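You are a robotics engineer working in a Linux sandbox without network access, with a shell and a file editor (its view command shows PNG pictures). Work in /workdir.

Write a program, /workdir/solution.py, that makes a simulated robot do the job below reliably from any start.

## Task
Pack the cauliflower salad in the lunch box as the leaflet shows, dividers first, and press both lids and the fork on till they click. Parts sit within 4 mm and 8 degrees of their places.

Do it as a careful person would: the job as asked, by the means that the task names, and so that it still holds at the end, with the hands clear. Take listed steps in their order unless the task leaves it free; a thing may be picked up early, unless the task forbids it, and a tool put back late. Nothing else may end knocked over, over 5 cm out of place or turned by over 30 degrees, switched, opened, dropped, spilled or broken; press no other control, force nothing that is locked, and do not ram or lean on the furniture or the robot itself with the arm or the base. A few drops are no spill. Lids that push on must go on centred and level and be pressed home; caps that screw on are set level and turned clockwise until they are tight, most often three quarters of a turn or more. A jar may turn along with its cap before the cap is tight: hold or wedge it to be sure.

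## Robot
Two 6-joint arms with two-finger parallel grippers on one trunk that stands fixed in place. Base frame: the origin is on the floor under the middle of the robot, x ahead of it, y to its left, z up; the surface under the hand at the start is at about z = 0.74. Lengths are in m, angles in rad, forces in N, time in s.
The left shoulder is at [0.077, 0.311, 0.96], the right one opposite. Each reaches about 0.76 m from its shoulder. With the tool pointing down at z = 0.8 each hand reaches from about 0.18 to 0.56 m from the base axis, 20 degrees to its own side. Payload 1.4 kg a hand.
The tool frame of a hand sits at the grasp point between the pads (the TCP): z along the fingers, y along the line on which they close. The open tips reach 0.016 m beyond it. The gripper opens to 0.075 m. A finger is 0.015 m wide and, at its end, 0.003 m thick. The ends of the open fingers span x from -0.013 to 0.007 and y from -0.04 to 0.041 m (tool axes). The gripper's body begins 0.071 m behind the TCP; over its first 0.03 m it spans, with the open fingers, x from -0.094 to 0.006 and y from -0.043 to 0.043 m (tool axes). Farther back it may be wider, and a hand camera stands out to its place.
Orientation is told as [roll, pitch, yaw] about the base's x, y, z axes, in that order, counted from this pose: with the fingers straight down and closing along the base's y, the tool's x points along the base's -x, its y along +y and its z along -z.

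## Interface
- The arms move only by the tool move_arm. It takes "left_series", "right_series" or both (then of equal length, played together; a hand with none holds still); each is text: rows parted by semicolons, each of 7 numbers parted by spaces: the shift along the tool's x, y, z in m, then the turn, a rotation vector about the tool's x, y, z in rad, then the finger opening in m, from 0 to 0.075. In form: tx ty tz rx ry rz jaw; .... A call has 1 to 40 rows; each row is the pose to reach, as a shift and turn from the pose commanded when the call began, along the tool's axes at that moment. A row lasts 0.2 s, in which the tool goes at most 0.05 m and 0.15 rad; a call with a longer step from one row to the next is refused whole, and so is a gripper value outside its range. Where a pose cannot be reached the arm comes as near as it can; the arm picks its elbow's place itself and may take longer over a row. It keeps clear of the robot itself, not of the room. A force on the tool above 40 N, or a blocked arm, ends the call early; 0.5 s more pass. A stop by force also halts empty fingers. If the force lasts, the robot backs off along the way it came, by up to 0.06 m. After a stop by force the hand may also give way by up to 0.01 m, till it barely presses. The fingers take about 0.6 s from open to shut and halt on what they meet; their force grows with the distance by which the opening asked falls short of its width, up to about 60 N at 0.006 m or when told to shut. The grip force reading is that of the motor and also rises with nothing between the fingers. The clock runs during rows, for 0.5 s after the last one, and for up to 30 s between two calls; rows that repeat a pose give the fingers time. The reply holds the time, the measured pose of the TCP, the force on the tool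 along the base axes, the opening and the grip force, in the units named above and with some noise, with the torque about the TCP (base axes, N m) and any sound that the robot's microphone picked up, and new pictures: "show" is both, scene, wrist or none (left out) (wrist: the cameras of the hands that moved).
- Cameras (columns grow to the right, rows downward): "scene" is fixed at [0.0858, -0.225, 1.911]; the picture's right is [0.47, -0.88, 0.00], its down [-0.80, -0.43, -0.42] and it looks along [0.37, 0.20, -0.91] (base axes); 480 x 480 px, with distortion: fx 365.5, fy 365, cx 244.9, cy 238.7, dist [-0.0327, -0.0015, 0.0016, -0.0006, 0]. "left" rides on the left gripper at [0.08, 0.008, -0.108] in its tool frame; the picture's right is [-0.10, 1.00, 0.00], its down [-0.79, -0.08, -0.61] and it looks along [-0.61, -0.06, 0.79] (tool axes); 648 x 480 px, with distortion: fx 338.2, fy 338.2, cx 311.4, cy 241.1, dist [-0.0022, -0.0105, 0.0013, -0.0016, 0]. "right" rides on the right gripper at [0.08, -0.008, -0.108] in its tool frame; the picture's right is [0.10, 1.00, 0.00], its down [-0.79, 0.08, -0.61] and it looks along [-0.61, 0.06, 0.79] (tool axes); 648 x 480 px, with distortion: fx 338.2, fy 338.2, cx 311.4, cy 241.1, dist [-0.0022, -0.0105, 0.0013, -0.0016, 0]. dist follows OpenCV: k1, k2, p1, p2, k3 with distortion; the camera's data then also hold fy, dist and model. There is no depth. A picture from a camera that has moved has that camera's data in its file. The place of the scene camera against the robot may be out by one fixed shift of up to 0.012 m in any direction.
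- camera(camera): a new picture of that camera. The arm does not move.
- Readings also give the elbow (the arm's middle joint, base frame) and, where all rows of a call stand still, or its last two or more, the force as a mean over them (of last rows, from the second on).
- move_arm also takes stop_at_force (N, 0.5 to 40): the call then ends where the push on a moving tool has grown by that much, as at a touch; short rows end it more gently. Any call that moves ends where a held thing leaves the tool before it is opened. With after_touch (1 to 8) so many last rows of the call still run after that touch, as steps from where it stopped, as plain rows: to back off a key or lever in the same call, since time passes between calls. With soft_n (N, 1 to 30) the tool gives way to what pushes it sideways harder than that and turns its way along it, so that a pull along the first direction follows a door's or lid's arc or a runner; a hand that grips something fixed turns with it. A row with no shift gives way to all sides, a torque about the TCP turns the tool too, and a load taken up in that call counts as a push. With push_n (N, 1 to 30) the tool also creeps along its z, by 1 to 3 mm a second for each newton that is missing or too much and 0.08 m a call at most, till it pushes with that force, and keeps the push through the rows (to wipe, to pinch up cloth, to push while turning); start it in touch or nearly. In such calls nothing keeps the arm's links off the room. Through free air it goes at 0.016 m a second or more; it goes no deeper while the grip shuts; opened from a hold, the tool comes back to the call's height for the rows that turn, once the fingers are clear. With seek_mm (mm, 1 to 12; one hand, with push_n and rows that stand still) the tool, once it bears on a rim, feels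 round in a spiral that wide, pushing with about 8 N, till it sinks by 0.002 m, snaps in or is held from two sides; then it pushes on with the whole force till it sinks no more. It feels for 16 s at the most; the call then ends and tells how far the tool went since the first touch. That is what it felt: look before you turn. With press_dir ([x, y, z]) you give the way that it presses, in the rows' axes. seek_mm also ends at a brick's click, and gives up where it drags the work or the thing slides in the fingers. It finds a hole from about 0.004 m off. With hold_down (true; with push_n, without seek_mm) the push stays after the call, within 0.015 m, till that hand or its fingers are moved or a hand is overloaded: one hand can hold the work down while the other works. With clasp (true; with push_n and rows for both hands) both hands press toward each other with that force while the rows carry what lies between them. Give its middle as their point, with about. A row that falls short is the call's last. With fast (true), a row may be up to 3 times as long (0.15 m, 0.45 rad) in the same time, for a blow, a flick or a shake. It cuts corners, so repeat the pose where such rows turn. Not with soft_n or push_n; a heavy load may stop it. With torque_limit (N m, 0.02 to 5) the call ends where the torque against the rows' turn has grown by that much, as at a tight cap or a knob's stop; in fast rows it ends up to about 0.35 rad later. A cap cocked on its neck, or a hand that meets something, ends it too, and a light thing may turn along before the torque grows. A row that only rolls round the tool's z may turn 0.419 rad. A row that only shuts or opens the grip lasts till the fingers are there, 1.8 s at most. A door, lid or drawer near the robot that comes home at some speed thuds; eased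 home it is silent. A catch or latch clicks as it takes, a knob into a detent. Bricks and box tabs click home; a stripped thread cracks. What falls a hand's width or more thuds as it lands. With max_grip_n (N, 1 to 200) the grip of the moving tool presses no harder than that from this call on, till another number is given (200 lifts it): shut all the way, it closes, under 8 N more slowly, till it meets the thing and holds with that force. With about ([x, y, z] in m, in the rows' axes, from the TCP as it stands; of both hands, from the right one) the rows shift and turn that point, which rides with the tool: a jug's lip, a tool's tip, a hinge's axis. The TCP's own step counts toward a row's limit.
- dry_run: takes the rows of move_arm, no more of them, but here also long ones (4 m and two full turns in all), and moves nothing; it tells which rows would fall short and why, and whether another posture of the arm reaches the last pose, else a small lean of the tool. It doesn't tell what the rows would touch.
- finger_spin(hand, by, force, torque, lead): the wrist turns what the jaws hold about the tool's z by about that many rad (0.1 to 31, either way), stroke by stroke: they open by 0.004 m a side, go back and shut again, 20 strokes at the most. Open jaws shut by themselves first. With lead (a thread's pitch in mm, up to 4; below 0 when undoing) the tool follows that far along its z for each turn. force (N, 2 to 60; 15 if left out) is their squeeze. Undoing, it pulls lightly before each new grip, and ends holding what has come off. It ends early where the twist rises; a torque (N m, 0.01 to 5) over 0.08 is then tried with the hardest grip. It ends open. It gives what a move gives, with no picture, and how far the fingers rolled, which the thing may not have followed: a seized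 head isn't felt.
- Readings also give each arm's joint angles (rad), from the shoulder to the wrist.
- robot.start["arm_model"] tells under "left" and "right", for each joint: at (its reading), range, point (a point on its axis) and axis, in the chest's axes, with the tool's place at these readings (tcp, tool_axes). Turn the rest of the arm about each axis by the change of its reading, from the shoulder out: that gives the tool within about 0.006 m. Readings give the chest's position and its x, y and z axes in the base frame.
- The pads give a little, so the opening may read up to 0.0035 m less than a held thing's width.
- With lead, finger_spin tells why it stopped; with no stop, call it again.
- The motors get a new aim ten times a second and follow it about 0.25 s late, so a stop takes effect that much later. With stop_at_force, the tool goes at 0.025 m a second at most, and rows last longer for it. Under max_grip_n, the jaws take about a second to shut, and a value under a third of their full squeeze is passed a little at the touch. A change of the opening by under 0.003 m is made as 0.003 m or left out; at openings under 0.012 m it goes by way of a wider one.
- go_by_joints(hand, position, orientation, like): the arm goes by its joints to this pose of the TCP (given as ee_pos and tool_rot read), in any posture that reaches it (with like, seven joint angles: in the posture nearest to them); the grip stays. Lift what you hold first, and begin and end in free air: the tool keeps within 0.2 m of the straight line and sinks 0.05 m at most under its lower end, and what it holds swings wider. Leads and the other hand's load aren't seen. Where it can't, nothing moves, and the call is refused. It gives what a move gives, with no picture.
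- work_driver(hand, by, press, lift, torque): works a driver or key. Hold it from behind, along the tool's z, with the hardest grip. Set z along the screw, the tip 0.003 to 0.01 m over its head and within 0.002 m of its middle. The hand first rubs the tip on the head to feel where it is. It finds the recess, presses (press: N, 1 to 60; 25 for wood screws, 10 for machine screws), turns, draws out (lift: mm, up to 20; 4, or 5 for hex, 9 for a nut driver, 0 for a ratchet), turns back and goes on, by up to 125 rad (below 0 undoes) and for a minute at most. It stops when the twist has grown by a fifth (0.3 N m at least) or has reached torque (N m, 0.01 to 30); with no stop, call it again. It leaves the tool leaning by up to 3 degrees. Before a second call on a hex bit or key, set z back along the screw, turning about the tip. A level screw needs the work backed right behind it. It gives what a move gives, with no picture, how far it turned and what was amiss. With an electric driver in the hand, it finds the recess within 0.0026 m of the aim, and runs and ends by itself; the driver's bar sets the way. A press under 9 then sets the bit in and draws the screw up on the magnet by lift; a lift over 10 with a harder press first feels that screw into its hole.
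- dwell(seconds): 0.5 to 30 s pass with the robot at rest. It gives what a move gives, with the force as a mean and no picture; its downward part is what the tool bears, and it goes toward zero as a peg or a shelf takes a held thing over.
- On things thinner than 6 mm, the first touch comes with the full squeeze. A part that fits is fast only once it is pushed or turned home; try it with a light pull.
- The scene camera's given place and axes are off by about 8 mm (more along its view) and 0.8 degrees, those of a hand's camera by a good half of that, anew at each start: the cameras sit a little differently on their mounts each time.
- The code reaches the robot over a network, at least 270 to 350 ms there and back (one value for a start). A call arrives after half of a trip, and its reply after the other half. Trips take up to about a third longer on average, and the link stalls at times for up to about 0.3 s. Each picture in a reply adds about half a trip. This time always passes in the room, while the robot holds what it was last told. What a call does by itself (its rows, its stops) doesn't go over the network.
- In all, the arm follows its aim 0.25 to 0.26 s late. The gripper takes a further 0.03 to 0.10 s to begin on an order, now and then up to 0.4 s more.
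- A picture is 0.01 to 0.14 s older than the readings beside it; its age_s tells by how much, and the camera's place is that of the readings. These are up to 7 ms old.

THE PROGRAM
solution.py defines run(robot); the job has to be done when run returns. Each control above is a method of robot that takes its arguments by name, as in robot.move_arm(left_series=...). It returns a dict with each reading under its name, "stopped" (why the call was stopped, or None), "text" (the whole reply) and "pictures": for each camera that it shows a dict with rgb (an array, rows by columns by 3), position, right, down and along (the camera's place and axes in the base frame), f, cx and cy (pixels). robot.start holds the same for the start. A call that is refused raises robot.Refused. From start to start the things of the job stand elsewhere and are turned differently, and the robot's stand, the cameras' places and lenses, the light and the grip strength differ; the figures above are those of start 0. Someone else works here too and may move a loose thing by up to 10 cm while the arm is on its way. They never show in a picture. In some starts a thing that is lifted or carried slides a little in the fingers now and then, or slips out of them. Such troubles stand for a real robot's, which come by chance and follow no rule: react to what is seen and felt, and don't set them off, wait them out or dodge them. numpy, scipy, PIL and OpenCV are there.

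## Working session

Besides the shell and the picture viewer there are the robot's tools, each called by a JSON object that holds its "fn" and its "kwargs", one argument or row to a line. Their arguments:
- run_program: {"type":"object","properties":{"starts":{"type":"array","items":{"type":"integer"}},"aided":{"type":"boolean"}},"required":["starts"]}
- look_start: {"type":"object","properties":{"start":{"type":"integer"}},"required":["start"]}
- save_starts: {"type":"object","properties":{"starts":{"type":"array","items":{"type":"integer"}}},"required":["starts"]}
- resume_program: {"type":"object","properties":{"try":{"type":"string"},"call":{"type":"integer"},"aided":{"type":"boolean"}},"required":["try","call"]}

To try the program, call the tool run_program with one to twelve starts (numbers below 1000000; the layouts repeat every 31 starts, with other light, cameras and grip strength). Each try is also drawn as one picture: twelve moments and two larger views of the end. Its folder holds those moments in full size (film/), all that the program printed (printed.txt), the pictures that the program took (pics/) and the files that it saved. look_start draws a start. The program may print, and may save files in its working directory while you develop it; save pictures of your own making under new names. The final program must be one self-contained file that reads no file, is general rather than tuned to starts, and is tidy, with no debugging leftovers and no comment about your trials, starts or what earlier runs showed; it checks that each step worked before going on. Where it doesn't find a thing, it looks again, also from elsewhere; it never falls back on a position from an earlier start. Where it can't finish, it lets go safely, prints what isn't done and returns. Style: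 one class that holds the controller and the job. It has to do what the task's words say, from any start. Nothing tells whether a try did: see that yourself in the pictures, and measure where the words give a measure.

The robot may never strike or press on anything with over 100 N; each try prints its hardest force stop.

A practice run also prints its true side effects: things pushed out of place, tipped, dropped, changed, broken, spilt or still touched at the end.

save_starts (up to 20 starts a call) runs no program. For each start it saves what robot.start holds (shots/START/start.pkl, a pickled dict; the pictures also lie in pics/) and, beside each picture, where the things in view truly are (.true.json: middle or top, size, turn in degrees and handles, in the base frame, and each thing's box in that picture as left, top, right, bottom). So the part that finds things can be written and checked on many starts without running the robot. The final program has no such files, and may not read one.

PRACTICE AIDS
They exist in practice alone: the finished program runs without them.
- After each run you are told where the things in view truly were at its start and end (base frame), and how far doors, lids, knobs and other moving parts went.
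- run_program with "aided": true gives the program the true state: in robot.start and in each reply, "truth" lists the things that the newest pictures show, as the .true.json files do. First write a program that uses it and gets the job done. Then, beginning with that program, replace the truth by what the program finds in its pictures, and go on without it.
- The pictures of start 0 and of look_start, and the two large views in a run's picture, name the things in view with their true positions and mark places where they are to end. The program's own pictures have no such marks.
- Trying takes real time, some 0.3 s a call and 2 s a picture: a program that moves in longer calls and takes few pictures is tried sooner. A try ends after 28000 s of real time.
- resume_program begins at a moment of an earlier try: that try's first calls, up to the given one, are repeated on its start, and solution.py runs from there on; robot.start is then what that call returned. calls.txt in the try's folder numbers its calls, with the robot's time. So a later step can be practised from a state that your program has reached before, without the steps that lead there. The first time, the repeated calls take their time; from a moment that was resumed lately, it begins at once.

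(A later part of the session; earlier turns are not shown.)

```bash
cd /workdir && cat dev/src/d_ctrl.py
```

```text
class Packer:
    """Drives the two arms and does the job."""

    def __init__(self, robot):
        self.robot = robot
        self.arms = [self.new_arm(side, robot.start) for side in ("left", "right")]
        self.left, self.right = self.arms
        self.box = None
        self.board = None
        self.room = ROBOT_BODY
        self.things = []
        self.sightings = []
        self.heard = ""

    # ------------------------------------------------------------------------------ moving

    @staticmethod
    def new_arm(side, reply):
        q, picture = read_joints(side, reply), reply["pictures"][side]
        axes = Rotation.from_matrix(np.c_[picture["right"], picture["down"], picture["along"]]).as_matrix()
        return Record(side=side, q=q, aim=q.copy(), lag=FRICTION_LAG.copy(), jaw=OPEN, width=OPEN, force=np.zeros(3),
                      mount=inverse(forward(side, q)) @ frame(axes, picture["position"]),
                      errors=USUAL_ERRORS.copy(), tips=None, greys=[], parked=False, held=None, grip=None)

    @staticmethod
    def tool(arm):
        return true_tool(arm.side, arm.errors, arm.q)

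    @staticmethod
    def joints(arm, tools):
        """The joint readings at which the tool truly has these poses."""
        q = backward(arm.side, inverse(stand_error(arm.side, arm.errors)) @ tools)
        return q - joint_errors(arm.errors, q - arm.errors[:6])

    def reach(self, arm, tools):
        """How far each pose keeps the joints from their limits; negative where it is out of reach."""
        q = self.joints(arm, tools)
        room = np.minimum(q + FRICTION_LAG[0] - JOINT_LOW, JOINT_HIGH - q - FRICTION_LAG[1])
        return np.nan_to_num(room.min(-1), nan=-1.0) - 0.02

    def play(self, arm, aims, jaws, **options):
        """Sends commanded joint angles as rows and takes in the reply. Tells why it stopped, if it did."""
        rows, last = [], arm.aim
        for aim, jaw in zip(aims, np.broadcast_to(jaws, len(aims))):
            step = offset(forward(arm.side, aim), forward(arm.side, last))
            count = int(max(length(step[:3]) / 0.045, length(step[3:]) / 0.135)) + 1
            rows += [(last + (aim - last) * k / count, jaw) for k in range(1, count + 1)]
            last = aim
        for first in range(0, len(rows), 40):
            batch = rows[first:first + 40]
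            steps = inverse(forward(arm.side, arm.aim)) @ forward(arm.side, np.array([aim for aim, _ in batch]))
            numbers = np.c_[offset(steps, np.eye(4)), [jaw for _, jaw in batch]]
            series = "; ".join(" ".join(f"{n:.6f}" for n in row) for row in numbers)
            reply = self.robot.move_arm(**{arm.side + "_series": series}, **options)
            arm.aim, arm.jaw = batch[-1]
            self.take_in(arm, reply)
            if reply["stopped"] or "out of reach" in reply["text"]:
                self.hold_still(arm)
                return reply["stopped"] or "out of reach"
        return None

    def hold_still(self, arm):
        """After a call that fell short, makes the arm's present pose the commanded one."""
        arm.aim = np.clip(arm.motor, JOINT_LOW + 0.01, JOINT_HIGH - 0.01)
        pose = forward(arm.side, arm.aim)
        heading, lean, roll = angles_of(pose).tolist()
        self.robot.go_by_joints(hand=arm.side, position=pose[:3, 3].tolist(), orientation=[roll, -lean, heading])
        self.take_in(arm, self.robot.dwell(seconds=0.5))

    def take_in(self, arm, reply):
        arm.motor = read_joints(arm.side, reply)
        arm.q = np.clip(arm.q, arm.motor - BACKLASH, arm.motor + BACKLASH)
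        arm.width = reply[arm.side + "_gripper_width"]
        arm.force = np.array(reply.get(arm.side + "_mean force", reply[arm.side + "_ft_force"]))
        self.heard += reply["text"]
        if arm.held:
            arm.held.pose = self.tool(arm) @ inverse(arm.grip)
            if arm.width < 0.4 * arm.held.kind.width:
                arm.held.sure, arm.held = False, None

    def follow(self, arm, goals, **options):
        """Moves through joint angles, leading each joint by the lag that its friction causes."""
        aims, anchor, way, run = [], arm.q, np.zeros(6), np.zeros(6)
        lead = np.clip(arm.aim - arm.q, *(0.8 * arm.lag))
        for goal in goals:
            step = np.where(np.abs(goal - anchor) > 0.0006, goal - anchor, 0)
            run = np.where(step * way < 0, 0, run) + step
            way = np.where(step == 0, way, np.sign(step))
            wanted = np.where(way == 0, lead, np.where(way > 0, arm.lag[1], arm.lag[0]))
            if not aims and np.abs(wanted - lead).max() > 0.01:
                aims.append(anchor + 0.1 * lead + 0.9 * wanted)
            lead, anchor = wanted, anchor + step
            aims.append(anchor + lead)
        stopped = self.play(arm, aims + aims[-1:] * 2, arm.jaw, **options)
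        if not stopped:
            arm.q = np.where(np.abs(run) > 0.015, arm.motor - way * BACKLASH, arm.q)
        return stopped

    def drive(self, arm, path, **options):
        return self.follow(arm, self.joints(arm, path), **options)

    def fine_step(self, arm, goal, lever):
        """The best change of the joints toward a pose. A joint sticks and slips in a very small
        step, so each one either stays or makes a fair step, and the others make up for it."""
        full = self.joints(arm, goal) - arm.q
        rows = jacobian(arm.side, arm.q + full / 2) * np.array([1, 1, 0.6, lever, lever, lever])[:, None]
        best, best_cost = np.zeros(6), length(rows @ full)
        for moving in grid(*[(0, 1)] * 6)[1:].astype(bool):
            step = np.zeros(6)
            step[moving] = np.linalg.lstsq(rows[:, moving], rows @ full, rcond=None)[0]
            scatter = np.where(np.abs(step) < 0.015, 0.003, 0.0015) * moving
            cost = np.hypot(length(rows @ (full - step)), np.linalg.norm(rows * scatter))
            if cost < best_cost and np.abs(step[moving]).min() > 0.004:
                best, best_cost = step, cost
        return best

    def creep(self, arm, goal, lever=0.07, free=True, **options):
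        """A short, exact move at a steady pace; lever weighs turns against shifts. In free air it
        also learns the joints' lags. Tells whether anything was left to do."""
        step = self.fine_step(arm, goal, lever)
        if not step.any():
            return False
        count = int(np.abs(step).max() / 0.014) + 1
        stopped = self.follow(arm, arm.q + step * np.arange(1, count + 1)[:, None] / count, **options)
        if free and not stopped:
            for joint in np.nonzero(step)[0]:
                way, gain = int(step[joint] > 0), 0.6 if abs(step[joint]) > 0.015 else 0.25
                arm.lag[way, joint] += gain * np.clip(arm.aim[joint] - arm.q[joint] - arm.lag[way, joint], -0.01, 0.01)
        return True

    def settle(self, arm, goal, lever=0.07, free=True):
        for _ in range(4):
            if not self.creep(arm, goal, lever, free):
                break

    def set_jaw(self, arm, jaw, **options):
        self.play(arm, [arm.aim] * 3, np.clip(jaw, 0, OPEN), **options)

    # ------------------------------------------------------------------------------ keeping clear

    def obstacles(self, skip=None, shape="bodies"):
        blocks = self.room + (carried(self.box, BOX_WALLS + BOX_RIBS) if self.box is not None else [])
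        return blocks + [block for thing in self.things if thing is not skip
                         for block in carried(thing.pose, getattr(thing.kind, shape))]

    def screens(self, skip=None):
        return self.obstacles(skip, "screens")

    @staticmethod
    def clearance(arm, tools, points, blocks, most=0.05):
        """For each tool pose the least distance of the wrist and of these points of the hand from
        the table and the solids. What is far from the fingers is less surely placed."""
        motor = wrist_motor(arm.side, tools)
        world = np.concatenate([apply(tools, points), motor], -2)
        doubt = np.r_[0.004 * ramp(-points[:, 2], 0.03, 0.06), np.full(motor.shape[-2], 0.007)]
        least = np.minimum(world[..., 2] - TABLE, nearest(world, blocks, most + 0.007))
        return np.minimum((least - doubt).min(-1), most)

    def route(self, arm, goal, margin):
        """Tool poses to the goal that keep the hand and its load clear, by way of two corners if need be."""
        start = self.tool(arm)
        points = hand_points(max(arm.width, 0.02))
        if arm.held:
            points = np.vstack([points, apply(inverse(arm.grip), arm.held.kind.edges)])
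        blocks = self.obstacles(arm.held)
        ends = np.array([start, goal])
        spare = self.clearance(arm, ends, points, blocks) - 0.002
        step, turn = (0.02, 0.07) if arm.held else (0.03, 0.09)
        detours = [[]]
        for back, rise in sorted(grid([0, 0.04, 0.08, 0.13, 0.2], [0, 0.03, 0.07]), key=length)[1:]:
            top, front = max(start[2, 3], goal[2, 3]) + rise, max(start[0, 3], goal[0, 3]) - back
            corners = [frame(end[:3, :3], (min(end[0, 3], front), end[1, 3], top)) for end in (start, goal)]
            detours += [corners, corners[:1], corners[1:]]
        best, best_room = None, -np.inf
        for corners in detours:
            stops = [start] + corners + [goal]
            path = np.vstack([line(a, b, step, turn) for a, b in zip(stops, stops[1:])])
            if self.reach(arm, path).min() < -0.015 or np.abs(np.diff(self.joints(arm, path), axis=0)).max(initial=0) > 0.35:
                continue
            room = self.clearance(arm, path, points, blocks, margin + 0.005)
            need = np.minimum(margin, (spare + 0.15 * length(path[:, None, :3, 3] - ends[:, :3, 3])).min(1))
            if (room >= need).all():
                return path
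            if (room >= np.minimum(need, need / 2)).all() and (room - need).min() > best_room:
                best, best_room = path, (room - need).min()
        return best

    def travel(self, arm, goal, margin=0.015):
        """Goes to a pose through free air, with the other arm out of the way. Tells whether it got there."""
        self.park(self.left if arm is self.right else self.right)
        path, arm.parked = self.route(arm, goal, margin), False
        return path is not None and not self.drive(arm, path)

    def park(self, arm):
        sign = 1 if arm is self.left else -1
        for _ in range(2):
            if not arm.parked:
                path = self.route(arm, frame(attitude(sign * 0.5, 0.25), (0.31, sign * 0.46, 0.98)), 0.03)
                arm.parked = path is not None and not self.drive(arm, path)

    def rise(self, arm, height=HOVER):
        start = self.tool(arm)
        path = line(start, raised(start, height), step=0.008)
        path = path[np.logical_and.accumulate(self.reach(arm, path) > -0.02)]
        return len(path) > 0 and not self.drive(arm, path)

    # ------------------------------------------------------------------------------ looking

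    def look(self, arm):
        """A picture from the arm's camera, with its colours balanced on the gripper's grey."""
        picture = self.robot.camera(camera=arm.side)["pictures"][arm.side]
        image = picture["rgb"].astype(np.float32)
        gripper = gripper_mask(image)
        if not arm.held:
            arm.greys.append(image[cv2.erode(gripper, disc(6)) > 0].mean(0))
        gain = 45 / np.mean(arm.greys[:20], 0)
        return Record(arm=arm, q=arm.q, pose=self.camera_pose(arm, arm.errors, arm.q), gripper=gripper,
                      image=np.minimum(image * gain, 255 * gain.min()), colours={},
                      focal=np.array([picture["f"], picture.get("fy", picture["f"])]),
                      centre=np.array([picture["cx"], picture["cy"]]), dist=np.array(picture.get("dist", np.zeros(5))))

    @staticmethod
    def camera_pose(arm, errors, q):
        return true_tool(arm.side, errors, q) @ true_mount(arm.mount, errors)

    def viewpoints(self, arm, target, ranges, margin, rolls=(0.0,), depression=0.33):
        """Free tool poses from which the target shows in the part of the picture that the gripper leaves free."""
        bearing = np.arctan2(*(target - SHOULDER[arm.side])[1::-1])
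        heading, lean, roll, far = grid(bearing + np.arange(-1.2, 1.21, 0.2), np.arange(-0.15, 0.8, 0.15), rolls, ranges).T
        mount = true_mount(arm.mount, arm.errors)
        aim = mount[:3, 3] + far[:, None] * (mount[:3, :3] @ unit(np.array([0, -depression, 1])))
        rot = attitude(heading, lean, roll)
        tools = frame(rot, target - np.einsum("nij,nj->ni", rot, aim))
        tools = tools[self.reach(arm, tools) > 0.03]
        return tools[self.clearance(arm, tools, hand_points(OPEN), self.obstacles(), margin + 0.01) > margin]

    def look_at(self, arm, target, far, lean, turn, margin=0.02):
        """Takes a picture of a place from about that far, with about that lean and turn of the hand."""
        tools = self.viewpoints(arm, target, far * np.array([1, 1.15, 1.35]), margin)
        heading = turn + 0.7 * np.arctan2(*(target - SHOULDER[arm.side])[1::-1])
        cost = [length((angles_of(tool)[:2] - (heading, lean)) * (0.5, 1))
                + 4 * abs(length((tool @ arm.mount)[:3, 3] - target) - far) for tool in tools]
        for index in np.argsort(cost)[:6]:
            if self.travel(arm, tools[index], margin):
                return self.look(arm)
        return None

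    # ------------------------------------------------------------------------------ calibration

    def find_box(self, view):
        """The box by this view alone, from the largest filled patches of its colour."""
        filled = cv2.morphologyEx((colour(view, "teal") > 0.5).astype(np.uint8), cv2.MORPH_CLOSE, disc(3))
        finds = []
        for pixels in blobs(cv2.morphologyEx(filled, cv2.MORPH_OPEN, disc(4)), 3000)[:2]:
            middle, _, degrees = cv2.minAreaRect(np.float32(on_height(view, pixels[::7], TABLE + 0.03)[:, :2]))
            yaw = (np.radians(degrees) + np.pi / 4) % (np.pi / 2) - np.pi / 4
            turns = (0, np.pi) if self.box is None else (np.pi * (self.box[0, 0] < 0),)
            finds += [self.fit_box(view, level(*middle, TABLE, yaw + turn)) for turn in turns]
        best = max(finds, key=lambda found: found.share, default=None)
        return best if best and best.share > 0.7 and best.seen > 0.4 else None

    @staticmethod
    def fit_box(view, guess):
        spread = [0.02] * 3 + [0.07] * 3
        rough = fit([view], guess, [BOX_SHELL], spread, (60, 40, 25, 12, 6)).pose
        return fit([view], rough, [BOX_SHELL] + BOX_RINGS, spread, (5, 3, 3), carried(rough, BOX_WALLS))

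    def add_sighting(self, view, found):
        """Keeps where a camera saw the box, weighted by the fit and by the play of the joints. One
        that disagrees with the others shows that the box was moved, or else is thrown away."""
        play = jacobian(view.arm.side, view.q, found.pose[:3, 3]) * 0.0014
        weight = np.linalg.cholesky(np.linalg.inv(2 * np.linalg.inv(found.information) + play @ play.T)).T
        stay = self.sightings[-1].stay if self.sightings else 0
        sighting = Record(view=view, box=inverse(view.pose) @ found.pose, weight=weight, stay=stay, guess=found.pose)
        before = [arm.errors for arm in self.arms], self.box
        self.sightings.append(sighting)
        for _ in range(2):
            if self.solve_errors() < 6:
                return True
            (self.left.errors, self.right.errors), self.box = before
            sighting.stay += 1
        self.sightings.pop()
        return False

    def solve_errors(self):
        """Finds the arms' errors that agree with all sightings of the box, which may have been moved
        between stays, and with the fingertips' places in the pictures. Tells the last misfit."""
        size = len(USUAL_ERRORS)
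        firsts = {sighting.stay: sighting.guess for sighting in self.sightings}

        def misfits(x):
            out, stays = [], x[2 * size:].reshape(-1, 3)
            boxes = frame(about(2, stays[:, 2]), np.c_[stays[:, :2], np.full(len(stays), TABLE)])
            for arm, errors in zip(self.arms, x[:2 * size].reshape(2, -1)):
                own = [s for s in self.sightings if s.view.arm is arm]
                out.append((errors - USUAL_ERRORS) / ERROR_SPREAD)
                if own:
                    seen = self.camera_pose(arm, errors, np.array([s.view.q for s in own])) @ np.array([s.box for s in own])
                    gaps = offset(seen, boxes[[s.stay for s in own]])
                    for sighting, gap in zip(own, gaps):
                        sighting.misfit = sighting.weight @ gap
                        out.append(sighting.misfit)
                if arm.tips is not None:
                    tips = (FINGERTIP + (0, OPEN / 2, 0)) * np.array([[1, -1, 1], [1, 1, 1]])
                    pixels = lens(own[0].view, apply(inverse(true_mount(arm.mount, errors)), tips))
                    out.append((pixels - arm.tips).ravel() / 0.4)
            return np.concatenate(out)

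        start = np.r_[self.left.errors, self.right.errors, np.ravel([(*p[:2, 3], yaw_of(p)) for p in firsts.values()])]
        result = least_squares(misfits, start, loss="soft_l1", f_scale=3, x_scale=0.01, ftol=1e-4, max_nfev=25)
        self.left.errors, self.right.errors = result.x[:2 * size].reshape(2, -1)
        self.box = level(*result.x[-3:-1], TABLE, result.x[-1])
        for sighting in self.sightings:
            sighting.view.pose = self.camera_pose(sighting.view.arm, sighting.view.arm.errors, sighting.view.q)
        return np.abs(self.sightings[-1].misfit).max()

    def calibrate(self, arm, count=12):
        """Looks at the box from postures that differ as much as they can."""
        visited, views = [], []
        for _ in range(count + 6):
            margin = 0.06 if len(views) < 2 else 0.03
            tools = self.viewpoints(arm, self.box[:3, 3] + 0.025 * UP, (0.23, 0.27, 0.32), margin, (-0.45, -0.2, 0, 0.2, 0.45))
            q = self.joints(arm, tools)
            spread = length(q[:, None] - np.array(visited)).min(1) if views else -length(q - np.median(q, 0))
            if visited and not views:
                spread[length(q[:, None] - np.array(visited)).min(1) < 0.3] = -np.inf
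            visited.append(q[spread.argmax()])
            if not self.travel(arm, tools[spread.argmax()], margin):
                continue
            view = self.look(arm)
            found = self.fit_box(view, self.box)
            if found.share < 0.75 or found.seen < 0.4:
                found = self.find_box(view)
            if found and self.add_sighting(view, found):
                views.append(view)
            if len(views) == count:
                break
        arm.tips = fingertip_pixels(views)
        self.solve_errors()

    def locate_box(self):
        """First sight of the box, and a cautious guess at the leaflet behind it."""
        for y, lean in grid((-0.06, 0.06, -0.2), (0.3, 0.5, 0.12)):
            self.travel(self.right, frame(attitude(0.2, lean), (0.37, y, 1.0)))
            found = self.find_box(self.look(self.right))
            if found:
                x, y = found.pose[:2, 3]
                self.box = level(x, y, TABLE, yaw_of(found.pose))
                self.room = ROBOT_BODY + [solid(frame(about(1, 0.15), (x + 0.15, y, TABLE)), (0.1, 2.0, 0.6)),
                                          solid(shift(x, y, TABLE), (1.0, 2.0, 0.05))]
                return
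        raise RuntimeError("the lunch box was not found")
```

```bash
cd /workdir && cat dev/src/e_find.py dev/src/g_job.py
```

```text
    # ------------------------------------------------------------------------------ finding the things

    def find_board(self, views):
        """Finds the cutting board, and by it the table's edges, the leaflet and the wall."""
        x, y = self.box[:2, 3]
        for guess in patches(views, BOARD_FACE, (x - 0.02, y + 0.24), (x + 0.15, y + 0.45), 2):
            found = fit(views, guess, [BOARD_TOP], [0.02, 0.02, 0.002, 0.003, 0.003, 0.02], (40, 25, 12, 6, 4))
            if found.share > 0.5:
                self.board = level(*found.pose[:2, 3], TABLE, yaw_of(found.pose))
                self.room = ROBOT_BODY + carried(self.board, [BOARD, LEAFLET, WALL])
                return True
        return False

    def ground(self, points):
        """The height of what is under points, and their distance from the step at the board's edge."""
        step = distance(points * (1, 1, 0), solid(shift(z=-1 - TABLE) @ self.board, (*2 * BOARD.half[:2], 2)))
        return TABLE + np.where(step < 0, 2 * BOARD.half[2], BOX_FLOOR * self.in_box(points)), np.abs(step)

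    def in_box(self, points):
        return (np.abs((points - self.box[:3, 3]) @ self.box[:3, :2]) < np.array(BOX_SIZE[:2]) / 2).all(-1)

    @staticmethod
    def match(kind, guess, views, spread, widths, screens, axes=np.eye(3)):
        """Fits a thing to the views and scores the fit by its outline and by the colours within it."""
        found = fit(views[:4], guess, kind.parts, spread, widths, screens, axes)
        fills = [filling(views, found.pose, area, screens) for area in kind.inside]
        found.fills = fills
        found.score = found.share * float(ramp(found.seen, 0.1, 0.3)) * np.prod(fills)
        found.sure = found.score > 0.5 and min(fills) > 0.85 and tilt_of(found.pose) < 0.06
        return found

    def examine(self, kind, guess, views, screens):
        """Fits a thing near a rough place, in each of the ways in which it may lie there."""
        views = [view for view in views if in_view(view, guess[:3, 3] + kind.height * UP)]
        views = sorted(views, key=lambda view: length(view.pose[:3, 3] - guess[:3, 3]))
        floor, step = self.ground(guess[:3, 3])
        upright = level(*guess[:2, 3], floor + (0.005 if kind is DIVIDER else 0), yaw_of(guess))
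        spin = 1e-3 if len(kind.turns) > 2 else 0.1
        turns = (0, np.pi) if kind is FORK else (0,)
        tries = [(upright @ level(0, 0, 0, turn), 0.002, 0.003, 1.0) for turn in turns]
        if len(kind.turns) > 2 and step < 0.03:
            tries.append((upright, 0.006, 0.3, 0.94))
        if kind.tipped:
            tilt, middle = kind.tipped
            tries += [(raised(upright, middle) @ frame(about(2, turn) @ about(1, tilt)) @ shift(z=-0.6 * kind.height),
                       0.003, 0.15, 0.9) for turn in ROUND[::3]]
        finds = []
        for pose, rise, tilt, credit in tries:
            spread = [0.01, 0.01, rise, tilt, tilt, max(spin, tilt * (tilt > 0.1))]
            finds.append(self.match(kind, pose, views, spread, (16, 10, 7, 6), screens))
            finds[-1].score *= credit
            if finds[-1].score > 0.88 or len(finds) == len(turns) + 1 and max(found.score for found in finds) < 0.1:
                break
        self.last_finds = finds
        return max(finds, key=lambda found: found.score)

    def detect(self, views):
        """Replaces the loose things by those that the views show."""
        self.things = [thing for thing in self.things if thing.place is not None]
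        low, high = self.board[:2, 3] + TABLE_LOW, self.board[:2, 3] + TABLE_HIGH
        screens, finds = self.screens(), []
        for kind in STEPS:
            for guess in patches(views, kind.face, low, high, self.missing(kind) and len(kind.places) + 5):
                if distance(guess[:3, 3] + 0.02 * UP, carried(self.board, [LEAFLET])[0]) > 0.01:
                    finds.append((self.examine(kind, guess, views, screens), kind))
        self.all_finds = finds
        for found, kind in sorted(finds, key=lambda find: -find[0].score):
            thing = Record(kind=kind, pose=found.pose, sure=found.sure, place=None, fast=False, tries=0)
            apart = all(length(middle_of(thing) - middle_of(other)) > 0.025 for other in self.things)
            if found.score > 0.3 and apart and self.missing(kind):
                self.things.append(thing)

    def of_kind(self, kind):
        return [thing for thing in self.things if thing.kind is kind]

    def missing(self, kind):
        return len(kind.places) - len(self.of_kind(kind))

    def survey(self):
        """Looks over the whole table, from other sides too as long as something is missing."""
        for turn, lean, ahead in ((0, 0.1, 0), (0.6, 0.25, 0.04), (-0.6, 0.0, -0.03)):
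            views = []
            for arm, targets in ((self.left, ((-0.12, 0.1), (0.1, 0.2), (0.1, 0.44), (-0.1, 0.48), (-0.1, 0.27))),
                                 (self.right, ((0.06, -0.35), (-0.11, -0.3), (-0.13, -0.05), (0.02, -0.03)))):
                for x, y in targets:
                    views.append(self.look_at(arm, self.box[:3, 3] + (x + ahead, y, 0), 0.28, lean, turn))
            views = [view for view in views if view]
            if self.board is not None or self.find_board(views):
                self.detect(views)
                if not any(self.missing(kind) for kind in STEPS):
                    return
        if self.board is None:
            raise RuntimeError("the cutting board was not found")

    def follow_box(self, view):
        """Takes the box to be where this view shows it, with all that is in it. Tells whether it is shown."""
        guess = level(*self.box[:2, 3], TABLE, yaw_of(self.box))
        lid = next((thing for thing in self.of_kind(BOX_LID) if thing.fast), None)
        screens = self.screens(lid)[len(self.room):]
        found = fit([view], guess, SHUT_BOX if lid else [BOX_SHELL] + BOX_RINGS,
                    [0.003, 0.003, 0.001, 0.002, 0.002, 0.01], (14, 8, 4, 3), screens)
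        self.last_box = found
        if found.share < 0.55 or found.seen < 0.1:
            return False
        self.move_box(found.pose)
        return True

    def move_box(self, pose):
        for thing in self.things:
            if self.in_box(middle_of(thing)) and not any(thing is arm.held for arm in self.arms):
                thing.pose = pose @ inverse(self.box) @ thing.pose
        self.box = pose

    def recover_box(self, arm):
        """Finds the box anew from farther off."""
        for turn, lean in ((0, 0.1), (0.5, 0.3), (-0.5, 0.0)):
            view = self.look_at(arm, self.box[:3, 3], 0.3, lean, turn)
            found = view and not self.follow_box(view) and self.find_box(view)
            if found:
                self.move_box(level(*found.pose[:2, 3], TABLE, yaw_of(found.pose)))
            if view and self.follow_box(view):
                return
        raise RuntimeError("the lunch box was lost from sight")

    def confirm(self, thing, views, tilt=0.003):
        """Corrects the pose of a thing by views that should show it. Tells whether they do."""
        tilt = max(tilt, 0.05 * (tilt_of(thing.pose) > 0.06))
        spread = [0.006, 0.006, 0.0015 + 0.01 * tilt, tilt, tilt, 1e-3 if len(thing.kind.turns) > 2 else 0.05]
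        found = self.match(thing.kind, thing.pose, views, spread, (20, 12, 6, 4), self.screens(thing))
        self.last_confirm = found
        if found.score > 0.25:
            thing.pose = found.pose
        return found.score > 0.25

    def look_around(self, point):
        """Close views of a place from three sides. In the box they are steep, and lined up on the box."""
        arm = min(self.arms, key=lambda arm: length(point - SHOULDER[arm.side]))
        boxed, views = self.in_box(point), []
        for turn, lean in ((-0.7, 0.1), (0.0, -0.1), (0.7, 0.1)) if boxed else ((-0.9, 0.6), (0.0, 0.1), (0.9, 0.6)):
            view = self.look_at(arm, point, 0.21, lean, turn)
            if view and (not boxed or self.follow_box(view)):
                view.box = self.box
                views.append(view)
        for view in views:
            view.pose = self.box @ inverse(view.box) @ view.pose
        if boxed and not views:
            self.recover_box(arm)
        return views

    def study(self, thing):
        """Looks closely at a thing that was not seen well, and over the whole table if it is gone."""
        views = self.look_around(middle_of(thing))
        guess = level(*middle_of(thing), yaw_of(thing.pose))
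        found = self.examine(thing.kind, frame(guess[:3, :3], (*guess[:2, 3], TABLE)), views, self.screens(thing))
        if found.score > 0.3:
            thing.pose, thing.sure = found.pose, True
        else:
            thing.place = None
            self.survey()

    # ------------------------------------------------------------------------------ the job

    def misplacement(self, thing):
        """How far a thing is from its place, as a share of the 4 mm and 8 degrees that are allowed."""
        kind = thing.kind
        gap = inverse(self.seat(kind, thing.place)) @ thing.pose
        turn = 0 if len(kind.turns) > 2 else np.abs((yaw_of(gap) - np.array(kind.turns) + np.pi) % (2 * np.pi) - np.pi).min()
        return max(length(apply(gap, UP[None] * kind.height / 2)[0, :2]) / 0.004, np.hypot(tilt_of(gap), turn) / np.radians(8))

    def next_move(self, kind):
        """The thing to be packed next and the number of its place: first one that lies amiss in the box."""
        own = self.of_kind(kind)
        free = [i for i in range(len(kind.places)) if i not in [thing.place for thing in own]]
        loose = [thing for thing in own if thing.place is None]
        for thing in loose:
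            if self.in_box(middle_of(thing)):
                return thing, min(free, key=lambda i: length(self.seat(kind, i)[:3, 3] - middle_of(thing)))
        return min(loose, key=lambda thing: thing.tries + length(middle_of(thing) - self.box[:3, 3])), free[0]

    def advance(self, thing, index):
        """Carries a thing one leg toward its place, and checks how it has come to rest."""
        leg, self.heard = self.plan(thing, index), ""
        if leg is None or not self.pick(thing, leg):
            thing.tries += 1
        elif not self.put(leg.arm, leg.spot, index):
            thing.tries += 1
            if leg.arm.held:
                self.set_aside(leg.arm)
        elif leg.spot is not None:
            thing.sure = self.confirm(thing, [self.look(leg.arm)])
        elif thing.kind.press:
            if "click" not in self.heard:
                self.press(thing)
            thing.fast = thing.sure = "click" in self.heard
            thing.place = index if thing.fast else None
        else:
            view, thing.place = self.look(leg.arm), index
            if not (self.follow_box(view) and self.confirm(thing, [view]) and self.misplacement(thing) < 0.6):
                self.inspect([thing])

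    def inspect(self, things):
        """Measures packed things from three sides; those that are amiss count as loose again."""
        views = self.look_around(np.mean([middle_of(thing) for thing in things], 0))
        for thing in things:
            thing.sure = self.confirm(thing, views, 0.03)
            if not thing.sure or self.misplacement(thing) > min(0.7 + 0.07 * thing.tries, 0.95):
                thing.place, thing.tries = None, thing.tries + 1

    def pack(self, kind):
        for _ in range(6 * len(kind.places) + 6):
            own = self.of_kind(kind)
            if sum(thing.place is not None for thing in own) == len(kind.places):
                return
            if all(thing.place is not None for thing in own):
                self.survey()
                continue
            thing, index = self.next_move(kind)
            if thing.sure:
                self.advance(thing, index)
            else:
                self.study(thing)
        raise RuntimeError(f"a {kind.name} is not in its place")

    def prepare(self):
        self.locate_box()
        for arm in (self.right, self.left):
            self.calibrate(arm)
        self.sightings = []
        self.survey()
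```

```bash
cd /workdir && cat dev/src/f_plan.py; cat solution.py | tail -80
```

```text
    # ------------------------------------------------------------------------------ planning

    def seat(self, kind, index):
        """The pose that a thing is to have in the end. The pot's lid goes where the pot stands."""
        pose = self.box @ kind.places[index]
        if kind is POT_LID:
            pose[:2, 3] = apply(self.of_kind(POT)[0].pose, POT.height * UP[None])[0, :2]
        return pose

    def appraise(self, arm, tools, thing):
        """What it costs to take or leave a thing at each tool pose; infinite where it cannot be done."""
        room = np.minimum(self.reach(arm, tools), self.reach(arm, raised(tools, HOVER)))
        cost, ok = np.full(room.shape, np.inf), room > 0
        free = self.clearance(arm, tools[ok], hand_points(thing.kind.width + 0.004), self.obstacles(thing), 0.007)
        slant = np.arccos(np.clip(-tools[ok][:, 2, 2], -1, 1))
        cost[ok] = (np.where(free > -0.001, ((0.007 - free) / 0.004) ** 2, np.inf)
                    + ramp(room[ok], 0.2, 0) + 1.5 * np.maximum(slant - 0.35, 0))
        return cost

    def cheapest(self, arm, thing, pose, grips, give=NO_SLACK):
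        """For each grip the least cost of having a thing at a pose, and the turn and slack that give it."""
        turns = frame(about(2, np.array(thing.kind.turns)))
        variants = (turns[:, None] @ give.poses).reshape(-1, 4, 4)
        cost = self.appraise(arm, (pose @ variants)[:, None] @ grips, thing) + np.tile(give.cost, len(turns))[:, None]
        return cost.min(0), variants[cost.argmin(0)]

    def spots(self, thing, count=8):
        """Free and level places on the table for a thing, first those that both arms reach best."""
        low, high = self.board[:2, 3] + TABLE_LOW + 0.015, self.board[:2, 3] + TABLE_HIGH - 0.015
        yaws = np.arange(4) * np.pi / 2 if len(thing.kind.turns) <= 2 else [0]
        x, y, yaw = grid(np.arange(low[0], high[0], 0.02), np.arange(-0.4, 0.4, 0.02), yaws).T
        poses = frame(about(2, yaw), np.c_[x, y, 0 * x + TABLE + 0.01])
        points = apply(poses, thing.kind.edges * (1, 1, 0))
        height, step = self.ground(points)
        blocks = [block for block in self.obstacles(thing) if block.half[2] > BOARD.half[2] or block.half[0] < 0.1]
        room = nearest(points, blocks + [solid(self.box, BOX_SIZE)], 0.05).min(1)
        usable = ((points[..., :2] > low) & (points[..., :2] < high)).all((1, 2)) & (room > 0.012)
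        usable &= (np.ptp(height, axis=1) == 0) & (step.min(1) > 0.006)
        poses[:, 2, 3] = height[:, 0]
        rank = np.max([length(poses[:, :3, 3] - shoulder) for shoulder in SHOULDER.values()], 0) - 2 * room
        chosen = []
        for i in np.nonzero(usable)[0][np.argsort(rank[usable])]:
            if len(chosen) < count * len(yaws) and all(np.hypot(x[i] - x[j], y[i] - y[j]) > 0.05 or yaw[i] != yaw[j] for j in chosen):
                chosen.append(i)
        return poses[chosen]

    def plan(self, thing, index):
        """The cheapest first leg toward a place in the box: straight there, or to a spot on the table
        from which either hand takes the thing anew. None if there is no way."""
        grips, own = thing.kind.holds.poses, thing.kind.holds.cost
        takes = [self.cheapest(arm, thing, thing.pose, grips) for arm in self.arms]
        leaves = [self.cheapest(arm, thing, self.seat(thing.kind, index), grips, thing.kind.slack)[0] for arm in self.arms]

        def legs(spot, ends, rest):
            for arm, (take, turns), end in zip(self.arms, takes, ends):
                i = np.argmin(own + take + end)
                yield Record(arm=arm, hold=grips[i], turn=turns[i], spot=spot, cost=own[i] + take[i] + end[i] + rest)

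        best = min(legs(None, leaves, 0), key=lambda leg: leg.cost)
        least = RELAY + min((own + take).min() for take, _ in takes) + min((own + leave).min() for leave in leaves)
        for spot in self.spots(thing) if thing.kind is not DIVIDER else ():
            if best.cost > least + 0.1:
                there = [self.cheapest(arm, thing, spot, grips, thing.kind.table_slack)[0] for arm in self.arms]
                rest = RELAY + min((own + self.cheapest(arm, thing, spot, grips)[0] + leave).min()
                                   for arm, leave in zip(self.arms, leaves))
                best = min(best, *legs(spot, there, rest), key=lambda leg: leg.cost)
        return best if np.isfinite(best.cost) else None

    def opening(self, arm, thing, tool, width):
        """The opening that leaves the fingers as clear of the thing as of all else."""
        jaws, blocks = np.minimum(width + np.arange(0.004, 0.025, 0.001), OPEN), self.obstacles(thing)
        room = [min((jaw - width) / 2, self.clearance(arm, tool[None], hand_points(jaw), blocks)[0]) for jaw in jaws]
        return jaws[np.argmax(room)]

    # ------------------------------------------------------------------------------ taking and leaving

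    def descend(self, arm, goal, entry, lever):
        """Lowers the tool to a pose, lined up at the entry height. Tells how far above the pose it ends."""
        for height in (0.058, 0.035):
            if height > entry + 0.005:
                self.creep(arm, raised(goal, height), lever)
        self.settle(arm, raised(goal, entry), lever)
        for height in np.linspace(entry, 0, int(entry / 0.018) + 2)[1:]:
            self.creep(arm, raised(goal, height), lever, free=False)
            if self.tool(arm)[2, 3] > goal[2, 3] + height + 0.007:
                break
        return self.tool(arm)[2, 3] - goal[2, 3]

    def pick(self, thing, leg):
        """Takes a thing up as planned. Tells whether it is in the hand."""
        arm, kind = leg.arm, thing.kind
        thing.pose = thing.pose @ leg.turn
        planned = thing.pose @ leg.hold
        if not self.travel(arm, raised(planned, HOVER)):
            return False
        view = self.look(arm)
        if self.in_box(middle_of(thing)):
            self.follow_box(view)
        thing.sure = self.confirm(thing, [view])
        goal = thing.pose @ leg.hold
        if not thing.sure or length(offset(goal, planned)[:3]) > 0.012 or self.reach(arm, goal) < -0.015:
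            return False
        self.set_jaw(arm, self.opening(arm, thing, goal, kind.width))
        if self.descend(arm, goal, 0.02, 0.04) < 0.005:
            self.set_jaw(arm, 0, max_grip_n=kind.squeeze)
        if abs(arm.width - kind.width) > 0.006:
            self.set_jaw(arm, self.opening(arm, thing, goal, kind.width))
            self.rise(arm)
            thing.sure = False
            return False
        # The fingers centre the thing between them and turn it square to them.
        meant = inverse(leg.hold)
        arm.held, arm.grip = thing, inverse(moved(meant, offset(inverse(self.tool(arm)) @ thing.pose, meant) * (1, 0, 1, 0, 1, 0)))
        if kind is DIVIDER and not self.in_box(middle_of(thing)):
            self.room = self.room + carried(thing.pose, [RACK])
        self.rise(arm)
        return arm.held is not None

    def check_grip(self, arm, view):
        """Corrects where the held thing sits in the fingers."""
        thing, tool = arm.held, self.tool(arm)
        found = self.match(thing.kind, tool @ inverse(arm.grip), [view], [0.003, 0.0007, 0.003, 0.005, 0.03, 0.005],
                           (20, 12, 6, 4), (), tool[:3, :3])
        self.last_grip = found
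        if found.score > 0.25:
            arm.grip = inverse(found.pose) @ tool
        thing.pose = tool @ inverse(arm.grip)

    def put(self, arm, spot, index):
        """Sets the held thing down on a spot, or else at its place. Tells whether it did."""
        thing, kind = arm.held, arm.held.kind
        give = kind.slack if spot is None else kind.table_slack
        for _ in range(4):
            target = self.seat(kind, index) if spot is None else spot
            cost, variant = self.cheapest(arm, thing, target, arm.grip[None], give)
            planned = target @ variant[0] @ arm.grip
            if not np.isfinite(cost[0]) or not self.travel(arm, raised(planned, HOVER)) or not arm.held:
                return False
            view = self.look(arm)
            self.check_grip(arm, view)
            if spot is None:
                if not self.follow_box(view):
                    self.recover_box(arm)
                    continue
                if kind is POT_LID:
                    self.confirm(self.of_kind(POT)[0], [view])
                target = self.seat(kind, index)
            goal = target @ variant[0] @ arm.grip
            if length(offset(goal, planned) * (1, 1, 1, 0.1, 0.1, 0.1)) > 0.012:
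                continue
            lever = length(apply(inverse(arm.grip), kind.edges)).max()
            loose = spot is None and (kind is FLORET or kind is CUCUMBER)
            self.last_short = self.descend(arm, raised(goal, 0.0015 * loose), kind.entry, lever)
            if self.last_short < 0.006 and loose:
                self.settle(arm, raised(goal, 0.0015), lever, free=False)
            if self.last_short < 0.006 and arm.held:
                self.release(arm)
                thing.pose = target @ level(0, 0, 0, yaw_of(variant[0]))
                return True
            self.rise(arm, goal[2, 3] + HOVER - self.tool(arm)[2, 3])
            if not arm.held:
                break
        return False

    def release(self, arm):
        thing, arm.held = arm.held, None
        self.set_jaw(arm, self.opening(arm, thing, self.tool(arm), max(arm.width + 0.001, thing.kind.width - 0.001)))
        self.rise(arm)

    def set_aside(self, arm):
        """Leaves the held thing on a free spot of the table."""
        thing = arm.held
        for spot in self.spots(thing, 20):
            if not arm.held or self.put(arm, spot, None):
                break
        thing.sure = False

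    def press(self, thing):
        """Presses on a thing with the fingertips, harder and harder, till it clicks."""
        jaw, point = thing.kind.press
        heading, lean = grid(ROUND if len(thing.kind.turns) > 2 else (0, np.pi), np.arange(-0.2, 0.7, 0.05)).T
        tips = np.c_[np.where(lean > 0, 0.007, -0.005), 0 * lean, 0.016 + 0 * lean]
        holds = frame(attitude(heading, lean), point) @ frame(pos=-tips)
        costs = []
        for arm in self.arms:
            tools = thing.pose @ holds
            room = np.minimum(self.reach(arm, tools), self.reach(arm, raised(tools, HOVER)))
            free = self.clearance(arm, tools, hand_points(jaw), self.obstacles(thing), 0.01)
            costs.append(np.where((room > 0.05) & (free > 0), ramp(room, 0.4, 0) + np.abs(lean - 0.1) - 50 * free, np.inf))
        side, best = np.unravel_index(np.argmin(costs), np.shape(costs))
        arm = self.arms[side]
        if not np.isfinite(costs[side][best]) or not self.travel(arm, raised(thing.pose @ holds[best], HOVER)):
            return
        self.set_jaw(arm, jaw)
        view = self.look(arm)
        if thing.kind is not BOX_LID:
            self.follow_box(view)
        if not self.confirm(thing, [view], 0.03):
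            return
        self.descend(arm, raised(level(*thing.pose[:3, 3], yaw_of(thing.pose)) @ holds[best], -0.002), 0.01, 0.03)
        tip = apply(forward(arm.side, arm.q), tips[best][None])[0]
        rest, per_newton = arm.aim, -jacobian(arm.side, arm.q, tip)[2] / JOINT_STIFFNESS
        for force in range(4, 40, 3):
            stopped = self.play(arm, [rest + force * per_newton] * 3, jaw)
            self.last_force = force
            if stopped or "click" in self.heard or arm.force[2] > 33:
                break
        if not stopped:
            self.play(arm, [rest + force * per_newton / 2, rest, rest], jaw)
        self.rise(arm)
import sys; sys.path.insert(0,'/workdir/dev')
from devrun import *
def run(robot):
    p=Dev(Rec(robot));a=p.left;out=[]
    T=frame(attitude(-.9,.1),(.43,.04,.87))
    p.travel(a,T);p.settle(a,T);base=a.motor.copy()
    def snap(tag):
        pic=p.robot.camera(camera='left')['pictures']['left'];out.append((tag,a.aim.copy(),a.motor.copy(),a.q.copy(),p.robot.n))
    for j,amp,st in((0,.018,.003),(4,.03,.005),(1,.045,.0075),(3,.036,.006)):
        aim=base+np.clip(a.aim-a.motor,-.002,.002)*0;aim=a.motor.copy();mid=aim[j]
        seq=[6,3,0,-1,-2,-3,-4,-5,-6,-3,0,1,2,3,4,5,6,0]
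        for k in seq:
            aim=aim.copy();aim[j]=mid+k*st;p.play(a,[aim]*3,OPEN);snap(('j',j,k))
    for sgn,fast in((1,1),(-1,1),(1,0),(-1,0)):
        q0=base.copy();q0[0]+=sgn*.25;p.follow(a,np.linspace(a.q,q0,6)[1:])
        if fast: p.drive(a,line(p.tool(a),T))
        else: p.follow(a,np.linspace(a.q,base,22)[1:])
        snap(('t',sgn,fast))
    pickle.dump((out,a.mount),open('play.pkl','wb'))
```

```bash
cd /workdir && cat dev/devrun.py dev/harness.py dev/sol_job.py dev/ed.py dev/mk.sh; ls runs; ls runs/018_start40
```

```text
"""Development runner: logs against the truth and keeps checkpoints."""
from job import *
from harness import *
import glob
NAMES={'floret':'raw floret','corn cup':'sweet corn cup','fork':'picnic fork'}
def mm(x): return np.round(np.asarray(x,float)*1e3,1).tolist()
def dg(x): return np.round(np.degrees(x),1).tolist()
class Dev(Packer):
    quiet=False
    def say(s,*a): print(s.robot.n,*a,flush=True)
    def look(s,arm):
        v=super().look(arm);v.n=s.robot.n
        for t in s.robot.truth or []:
            if t['name']=='lunch box': s.tbox=t
        pickle.dump((s.robot.n,arm.side,v.pose,s.tool(arm),s.box,[(t.kind.name,t.pose,t.place,t is arm.held) for t in s.things],arm.grip if arm.held else None,arm.greys[:20],arm.width),open('views.pkl','ab'))
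        return v
    def true(s,thing):
        T=[t for t in s.robot.truth or [] if t['name']==NAMES.get(thing.kind.name,thing.kind.name)]
        return min(T,key=lambda t:length(t['centre']-middle_of(thing))) if T else None
    def err(s,thing):
        t=s.true(thing)
        return 'e%s t%d/%d'%(mm(middle_of(thing)-t['centre']),np.degrees(tilt_of(thing.pose)),t['tilt']) if t else ''
    def rel(s,thing):
        """estimated and true offset from the nearest place, in the box frame"""
        t=s.true(thing);P=min(thing.kind.places,key=lambda P:length((s.box@P)[:3,3]-thing.pose[:3,3]));m=P[:3,3]+UP*thing.kind.height/2
        e=apply(inverse(s.box),middle_of(thing)[None])[0]-m;o='est%s t%d'%(mm(e),np.degrees(tilt_of(thing.pose)))
        if t and hasattr(s,'tbox'): o+=' TRUE%s t%d'%(mm(about(2,-yaw_of(s.box))@(np.array(t['centre'])-s.tbox['centre']+(0,0,.025))-m),t['tilt'])
        return o
    def confirm(s,thing,views,*a):
        before=thing.pose;r=super().confirm(thing,views,*a);f=s.last_confirm
        s.say('  confirm',thing.kind.name[:8],len(views),'sc%.2f seen%.2f'%(f.score,f.seen),'d',mm(f.pose[:3,3]-before[:3,3]),s.rel(thing) if s.in_box(middle_of(thing)) else s.err(thing));return r
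    def follow_box(s,view):
        b=s.box;r=super().follow_box(view);f=s.last_box
        if not s.quiet or not r: s.say('  box sh%.2f seen%.2f'%(f.share,f.seen),'d',mm(f.pose[:3,3]-b[:3,3]),dg(yaw_of(f.pose)-yaw_of(b)),'z',mm(f.pose[2,3]-TABLE),'e',mm(f.pose[:2,3]-s.tbox['centre'][:2]) if hasattr(s,'tbox') else '')
        return r
    def check_grip(s,arm,view):
        g=inverse(arm.grip);r=super().check_grip(arm,view);f=s.last_grip;d=offset(inverse(s.tool(arm))@f.pose,g)
        s.say('  grip sc%.2f seen%.2f'%(f.score,f.seen),'w',mm(arm.width),'d',mm(d[:3]),dg(d[3:]),s.err(arm.held));return r
    def descend(s,arm,goal,entry,lever):
        r=super().descend(arm,goal,entry,lever);d=offset(s.tool(arm),goal)
        s.say('  down',mm(d[:3]),dg(d[3:]),'att',np.round(np.degrees(angles_of(goal))).tolist(),'F',arm.force.round(0).tolist());return r
    def release(s,arm):
        t=arm.held
        if s.in_box(middle_of(t)): s.say('  let go',s.rel(t).split(' TRUE')[0],'F',arm.force.round(0).tolist())
        super().release(arm)
    def pick(s,thing,leg):
        s.say('PICK',thing.kind.name,thing.pose[:2,3].round(3),leg.arm.side,'cost%.1f'%leg.cost,'direct' if leg.spot is None else leg.spot[:2,3].round(2))
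        r=super().pick(thing,leg)
        if not r: s.say('  PICK FAILED w',mm(leg.arm.width))
        return r
    def put(s,*a):
        r=super().put(*a)
        if not r: s.say('  PUT FAILED')
        return r
    def press(s,thing):
        s.say('PRESS',thing.kind.name);s.last_force=None;super().press(thing);s.say('  pressed',s.last_force,'click' in s.heard)
    def study(s,thing):
        s.say('STUDY',thing.kind.name,thing.pose[:2,3].round(3));super().study(thing);s.say('  studied',[round(float(f.score),2) for f in s.last_finds],s.err(thing))
    def inspect(s,things):
        s.say('INSPECT',len(things));return super().inspect(things)
    def survey(s):
        s.say('SURVEY');super().survey();s.say('  missing',[(k.name,s.missing(k)) for k in STEPS if s.missing(k)],'unsure',[t.kind.name for t in s.things if not t.sure])
    def plan(s,thing,place):
        r=super().plan(thing,place)
        if r is None: s.say('NO PLAN',thing.kind.name,thing.pose[:3,3].round(3),dg(tilt_of(thing.pose)))
        return r
    def next_move(s,kind):
        s.save();return super().next_move(kind)
    def save(s):
        pickle.dump({k:v for k,v in s.__dict__.items() if k!='robot' and not k.startswith(('last_','all_'))},open('ck%d.pkl'%s.robot.n,'wb'))
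    @classmethod
    def resume(cls,robot,run,n):
        s=cls.__new__(cls);s.__dict__.update(pickle.load(open('/workdir/runs/%s/ck%d.pkl'%(run,n),'rb')));s.robot=Rec(robot);s.robot.n=n
        for t in s.things: t.kind=[k for k in STEPS if k.name==t.kind.name][0]
        return s
"""Development only: records every call, and keeps checkpoints for resume_program."""
import pickle,sys,os,time,traceback,cv2,numpy as np
np.set_printoptions(precision=4,suppress=True,linewidth=170)
class Rec:
    def __init__(s,robot):
        s.r=robot;s.Refused=robot.Refused;s.start=robot.start;s.n=0;s.f=open('log.pkl','wb');s.truth=robot.start.get('truth');s.put('start',{},robot.start);s.last=robot.start
    def put(s,name,kw,r):
        r=dict(r);r['pictures']={k:{**p,'rgb':cv2.imencode('.png',p['rgb'],[cv2.IMWRITE_PNG_COMPRESSION,1])[1]} for k,p in (r.get('pictures') or {}).items()}
        pickle.dump((name,kw,r),s.f);s.f.flush()
    def __getattr__(s,name):
        def call(**kw):
            r=getattr(s.r,name)(**kw);s.n+=1;s.put(name,kw,r);s.last=r
            if r.get('truth'): s.truth=r['truth']
            notes=[l for l in r['text'].split('\n') if l and not l.startswith(('left_','right_','chest','time','stops so','left joints allow','right joints allow'))]
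            if notes and name!='camera': print('   !',s.n,name,notes)
            return r
        return call
def load(path):
    out=[]
    with open(path+'/log.pkl','rb') as f:
        while True:
            try: out.append(pickle.load(f))
            except EOFError: return out
def decode(r):
    r=dict(r);r['pictures']={k:{**p,'rgb':cv2.imdecode(p['rgb'],1)} for k,p in r['pictures'].items()};return r
class Replay:
    def __init__(s,path,at=0): s.L=load(path);s.start=decode(s.L[0][2]);s.n=at;s.Refused=KeyError;s.truth=None
    def __getattr__(s,name):
        def call(**kw):
            s.n+=1;assert s.L[s.n][0]==name,(s.n,name,s.L[s.n][0]);r=decode(s.L[s.n][2]);s.truth=r.get('truth') or s.truth;s.last=r;return r
        return call
def sheet(ims,cols,path='/workdir/dev/a.png',flip=True):
    ims=[np.clip(i[::-1,::-1] if flip else i,0,255).astype(np.uint8) for i in ims];ims+=[ims[0]*0]*(-len(ims)%cols)
    cv2.imwrite(path,np.vstack([np.hstack(ims[r:r+cols]) for r in range(0,len(ims),cols)])[...,::-1])
import sys; sys.path.insert(0,'/workdir/dev')
from devrun import *
def run(robot):
    p=Dev(Rec(robot));t=time.time()
    p.prepare();p.say('prepared',int(time.time()-t));p.save()
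    p.pack(DIVIDER);p.save()
    p.pack(FLORET);p.save();p.say('t',int(time.time()-t))
def sub(path,old,new,count=1):
    s=open(path).read();assert s.count(old)>=1,(path,old);open(path,'w').write(s.replace(old,new,count))
def between(path,a,b,new):
    s=open(path).read();i=s.index(a);j=s.index(b,i+1) if b else len(s);open(path,'w').write(s[:i]+new+s[j:])
A,B,C,D,F,G,H=['/workdir/dev/src/'+n+'.py' for n in('a_base','b_pics','c_things','d_ctrl','e_find','f_plan','g_job')]
#!/bin/bash
cd /workdir/dev; cat src/*.py > job.py
002_start1
003_start1
004_start11
004_start4
004_start9
005_start9
006_start4
006_start9
007_start4
007_start9
008_start9
009_start1
010_start0
010_start2
011_start1
011_start10
011_start11
011_start3
011_start4
011_start5
011_start6
011_start7
011_start8
011_start9
012_start31
013_start40
014_start40
015_start40
016_start39
017_start40
018_start40
calls.txt
film
film.png
log.pkl
pics
play.pkl
printed.txt
solution.py
```

```bash
cd /workdir && cat dev/vw.py dev/rp.py dev/s47.py
```

```text
"""Views of a dev run, rebuilt from its log."""
from devrun import *
def views_of(run):
    L=load('/workdir/runs/'+run);out=[];f=open('/workdir/runs/%s/views.pkl'%run,'rb')
    recs=[]
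    while True:
        try: recs.append(pickle.load(f))
        except EOFError: break
    cams=[i for i,(a,b,r) in enumerate(L) if a=='camera' and b['camera']!='scene']
    base=recs[0][0]-cams[0]
    for n,side,pose,tool,box,things,grip,greys,width in recs:
        out.append(Record(n=n,side=side,pose=pose,tool=tool,box=box,things=things,grip=grip,greys=greys,width=width,reply=L[n-base][2]))
    return out
def build(v):
    pic=decode(v.reply)['pictures'][v.side];image=pic['rgb'].astype(np.float32);gain=45/np.mean(v.greys,0)
    return Record(pose=v.pose,gripper=gripper_mask(image),image=np.minimum(image*gain,255*gain.min()),colours={},focal=np.array([pic['f'],pic.get('fy',pic['f'])]),centre=np.array([pic['cx'],pic['cy']]),dist=np.array(pic['dist']))
KIND={k.name:k for k in STEPS}
def dots(im,view,pts,col,s=1):
    for u in project(view,pts)*s+(s-1)/2: cv2.circle(im,tuple(np.rint(u*16).astype(int)),12,col,-1,cv2.LINE_AA,4)
from devrun import *
def replay(run,n,cls=Dev):
    s=cls.__new__(cls);s.__dict__.update(pickle.load(open('/workdir/runs/%s/ck%d.pkl'%(run,n),'rb')))
    s.robot=Replay('/workdir/runs/'+run,n)
    for t in s.things: t.kind=[k for k in STEPS if k.name==t.kind.name][0]
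    os.chdir('/tmp');return s
from vw import *
def fittings(y,wd=1,wr=1):
    P=[part(prism(([-76,76],1.5,[4.3,47.8]))+(0,y,0),"white",0.005,weight=wd)]
    if wr: P+=[part(prism(([72.3*s,78*s],1.4,[4,44]))+(0,y+t*.0031,0),"teal",0.004,weight=wr) for s in (1,-1) for t in (1,-1)]
    return P
BASE=[BOX_SHELL]+BOX_RINGS
FOOT=part(BOX_SHELL.corners,'teal',.005)
M={'old':(BASE,.001,.002),'old.006':(BASE,.0015,.006),'div':(BASE+fittings(.0115,1,0)+fittings(-.046,1,0),.0015,.006),
   'div+rib':(BASE+fittings(.0115)+fittings(-.046),.0015,.006),'div+rib.003':(BASE+fittings(.0115)+fittings(-.046),.001,.003),
   'foot':([FOOT]+BOX_RINGS+fittings(.0115)+fittings(-.046),.0015,.006)}
R={k:[] for k in M}
for run,lo,hi in (('013_start40',160,500),('017_start40',400,492)):
  for v in views_of(run):
    if not lo<v.n<hi: continue
    tr=v.reply.get('truth') or [];tb=[t for t in tr if t['name']=='lunch box']
    tcp=apply(inverse(v.box),v.tool[None,:3,3])[0]
    if not lo<v.n<hi or not tb or (np.abs(tcp[:2])>(.12,.16)).any(): continue
    view=build(v);TB=level(*tb[0]['centre'][:2],TABLE,yaw_of(v.box))
    things=[Record(kind=KIND[k],pose=v.box@DIVIDER.places[pl] if k=='divider' else P,held=h) for k,P,pl,h in v.things]
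    scr=lambda skip=None:carried(v.box,BOX_WALLS+BOX_RIBS)+[b for t in things if t is not skip for b in carried(t.pose,t.kind.screens)]
    ref=np.array([[*np.clip(tcp[:2],(-.051,-.09),(.051,.09)),.02]])
    near=min([t for t in things if t.kind in (FLORET,CUCUMBER) and not t.held],key=lambda t:length(t.pose[:3,3]-apply(v.box,ref)[0]))
    tt=min([t for t in tr if t['name'] in('raw floret','cucumber chunk')],key=lambda t:length(t['centre']-middle_of(near)))
    ok=length(near.pose[:3,3]-apply(v.box,ref)[0])<.06 and length(tt['centre']-middle_of(near))<.008
    o='%d %s '%(v.n,v.side[0])
    for k,(parts,sz,st) in M.items():
        f=fit([view],level(*v.box[:2,3],TABLE,yaw_of(v.box)),parts,[.003,.003,sz,st,st,.01],(14,8,4,3),scr())
        e=apply(f.pose,ref)[0]-apply(TB,ref)[0];d=np.full(2,np.nan)
        if ok:
            g=fit([view],f.pose@inverse(v.box)@near.pose,near.kind.parts,[.006,.006,.0005,.003,.003,.001],(20,12,6,4),scr(near))
            if g.share>.4: d=apply(inverse(f.pose)@g.pose,UP[None]*near.kind.height/2)[0,:2]-apply(inverse(TB),np.array([tt['centre']]))[0,:2]
        R[k].append(np.r_[e,d,offset(f.pose,TB)[3:5],f.share/1e3,f.seen/1e3])
        if k in('old','div+rib'): o+='| %s %s sh%.2f se%.2f'%(mm(e),mm(d),f.share,f.seen)
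    print(o)
for k,r in R.items(): print('%-12s'%k,'mean',mm(np.nanmean(r,0)),'sd',mm(np.nanstd(r,0)))
```

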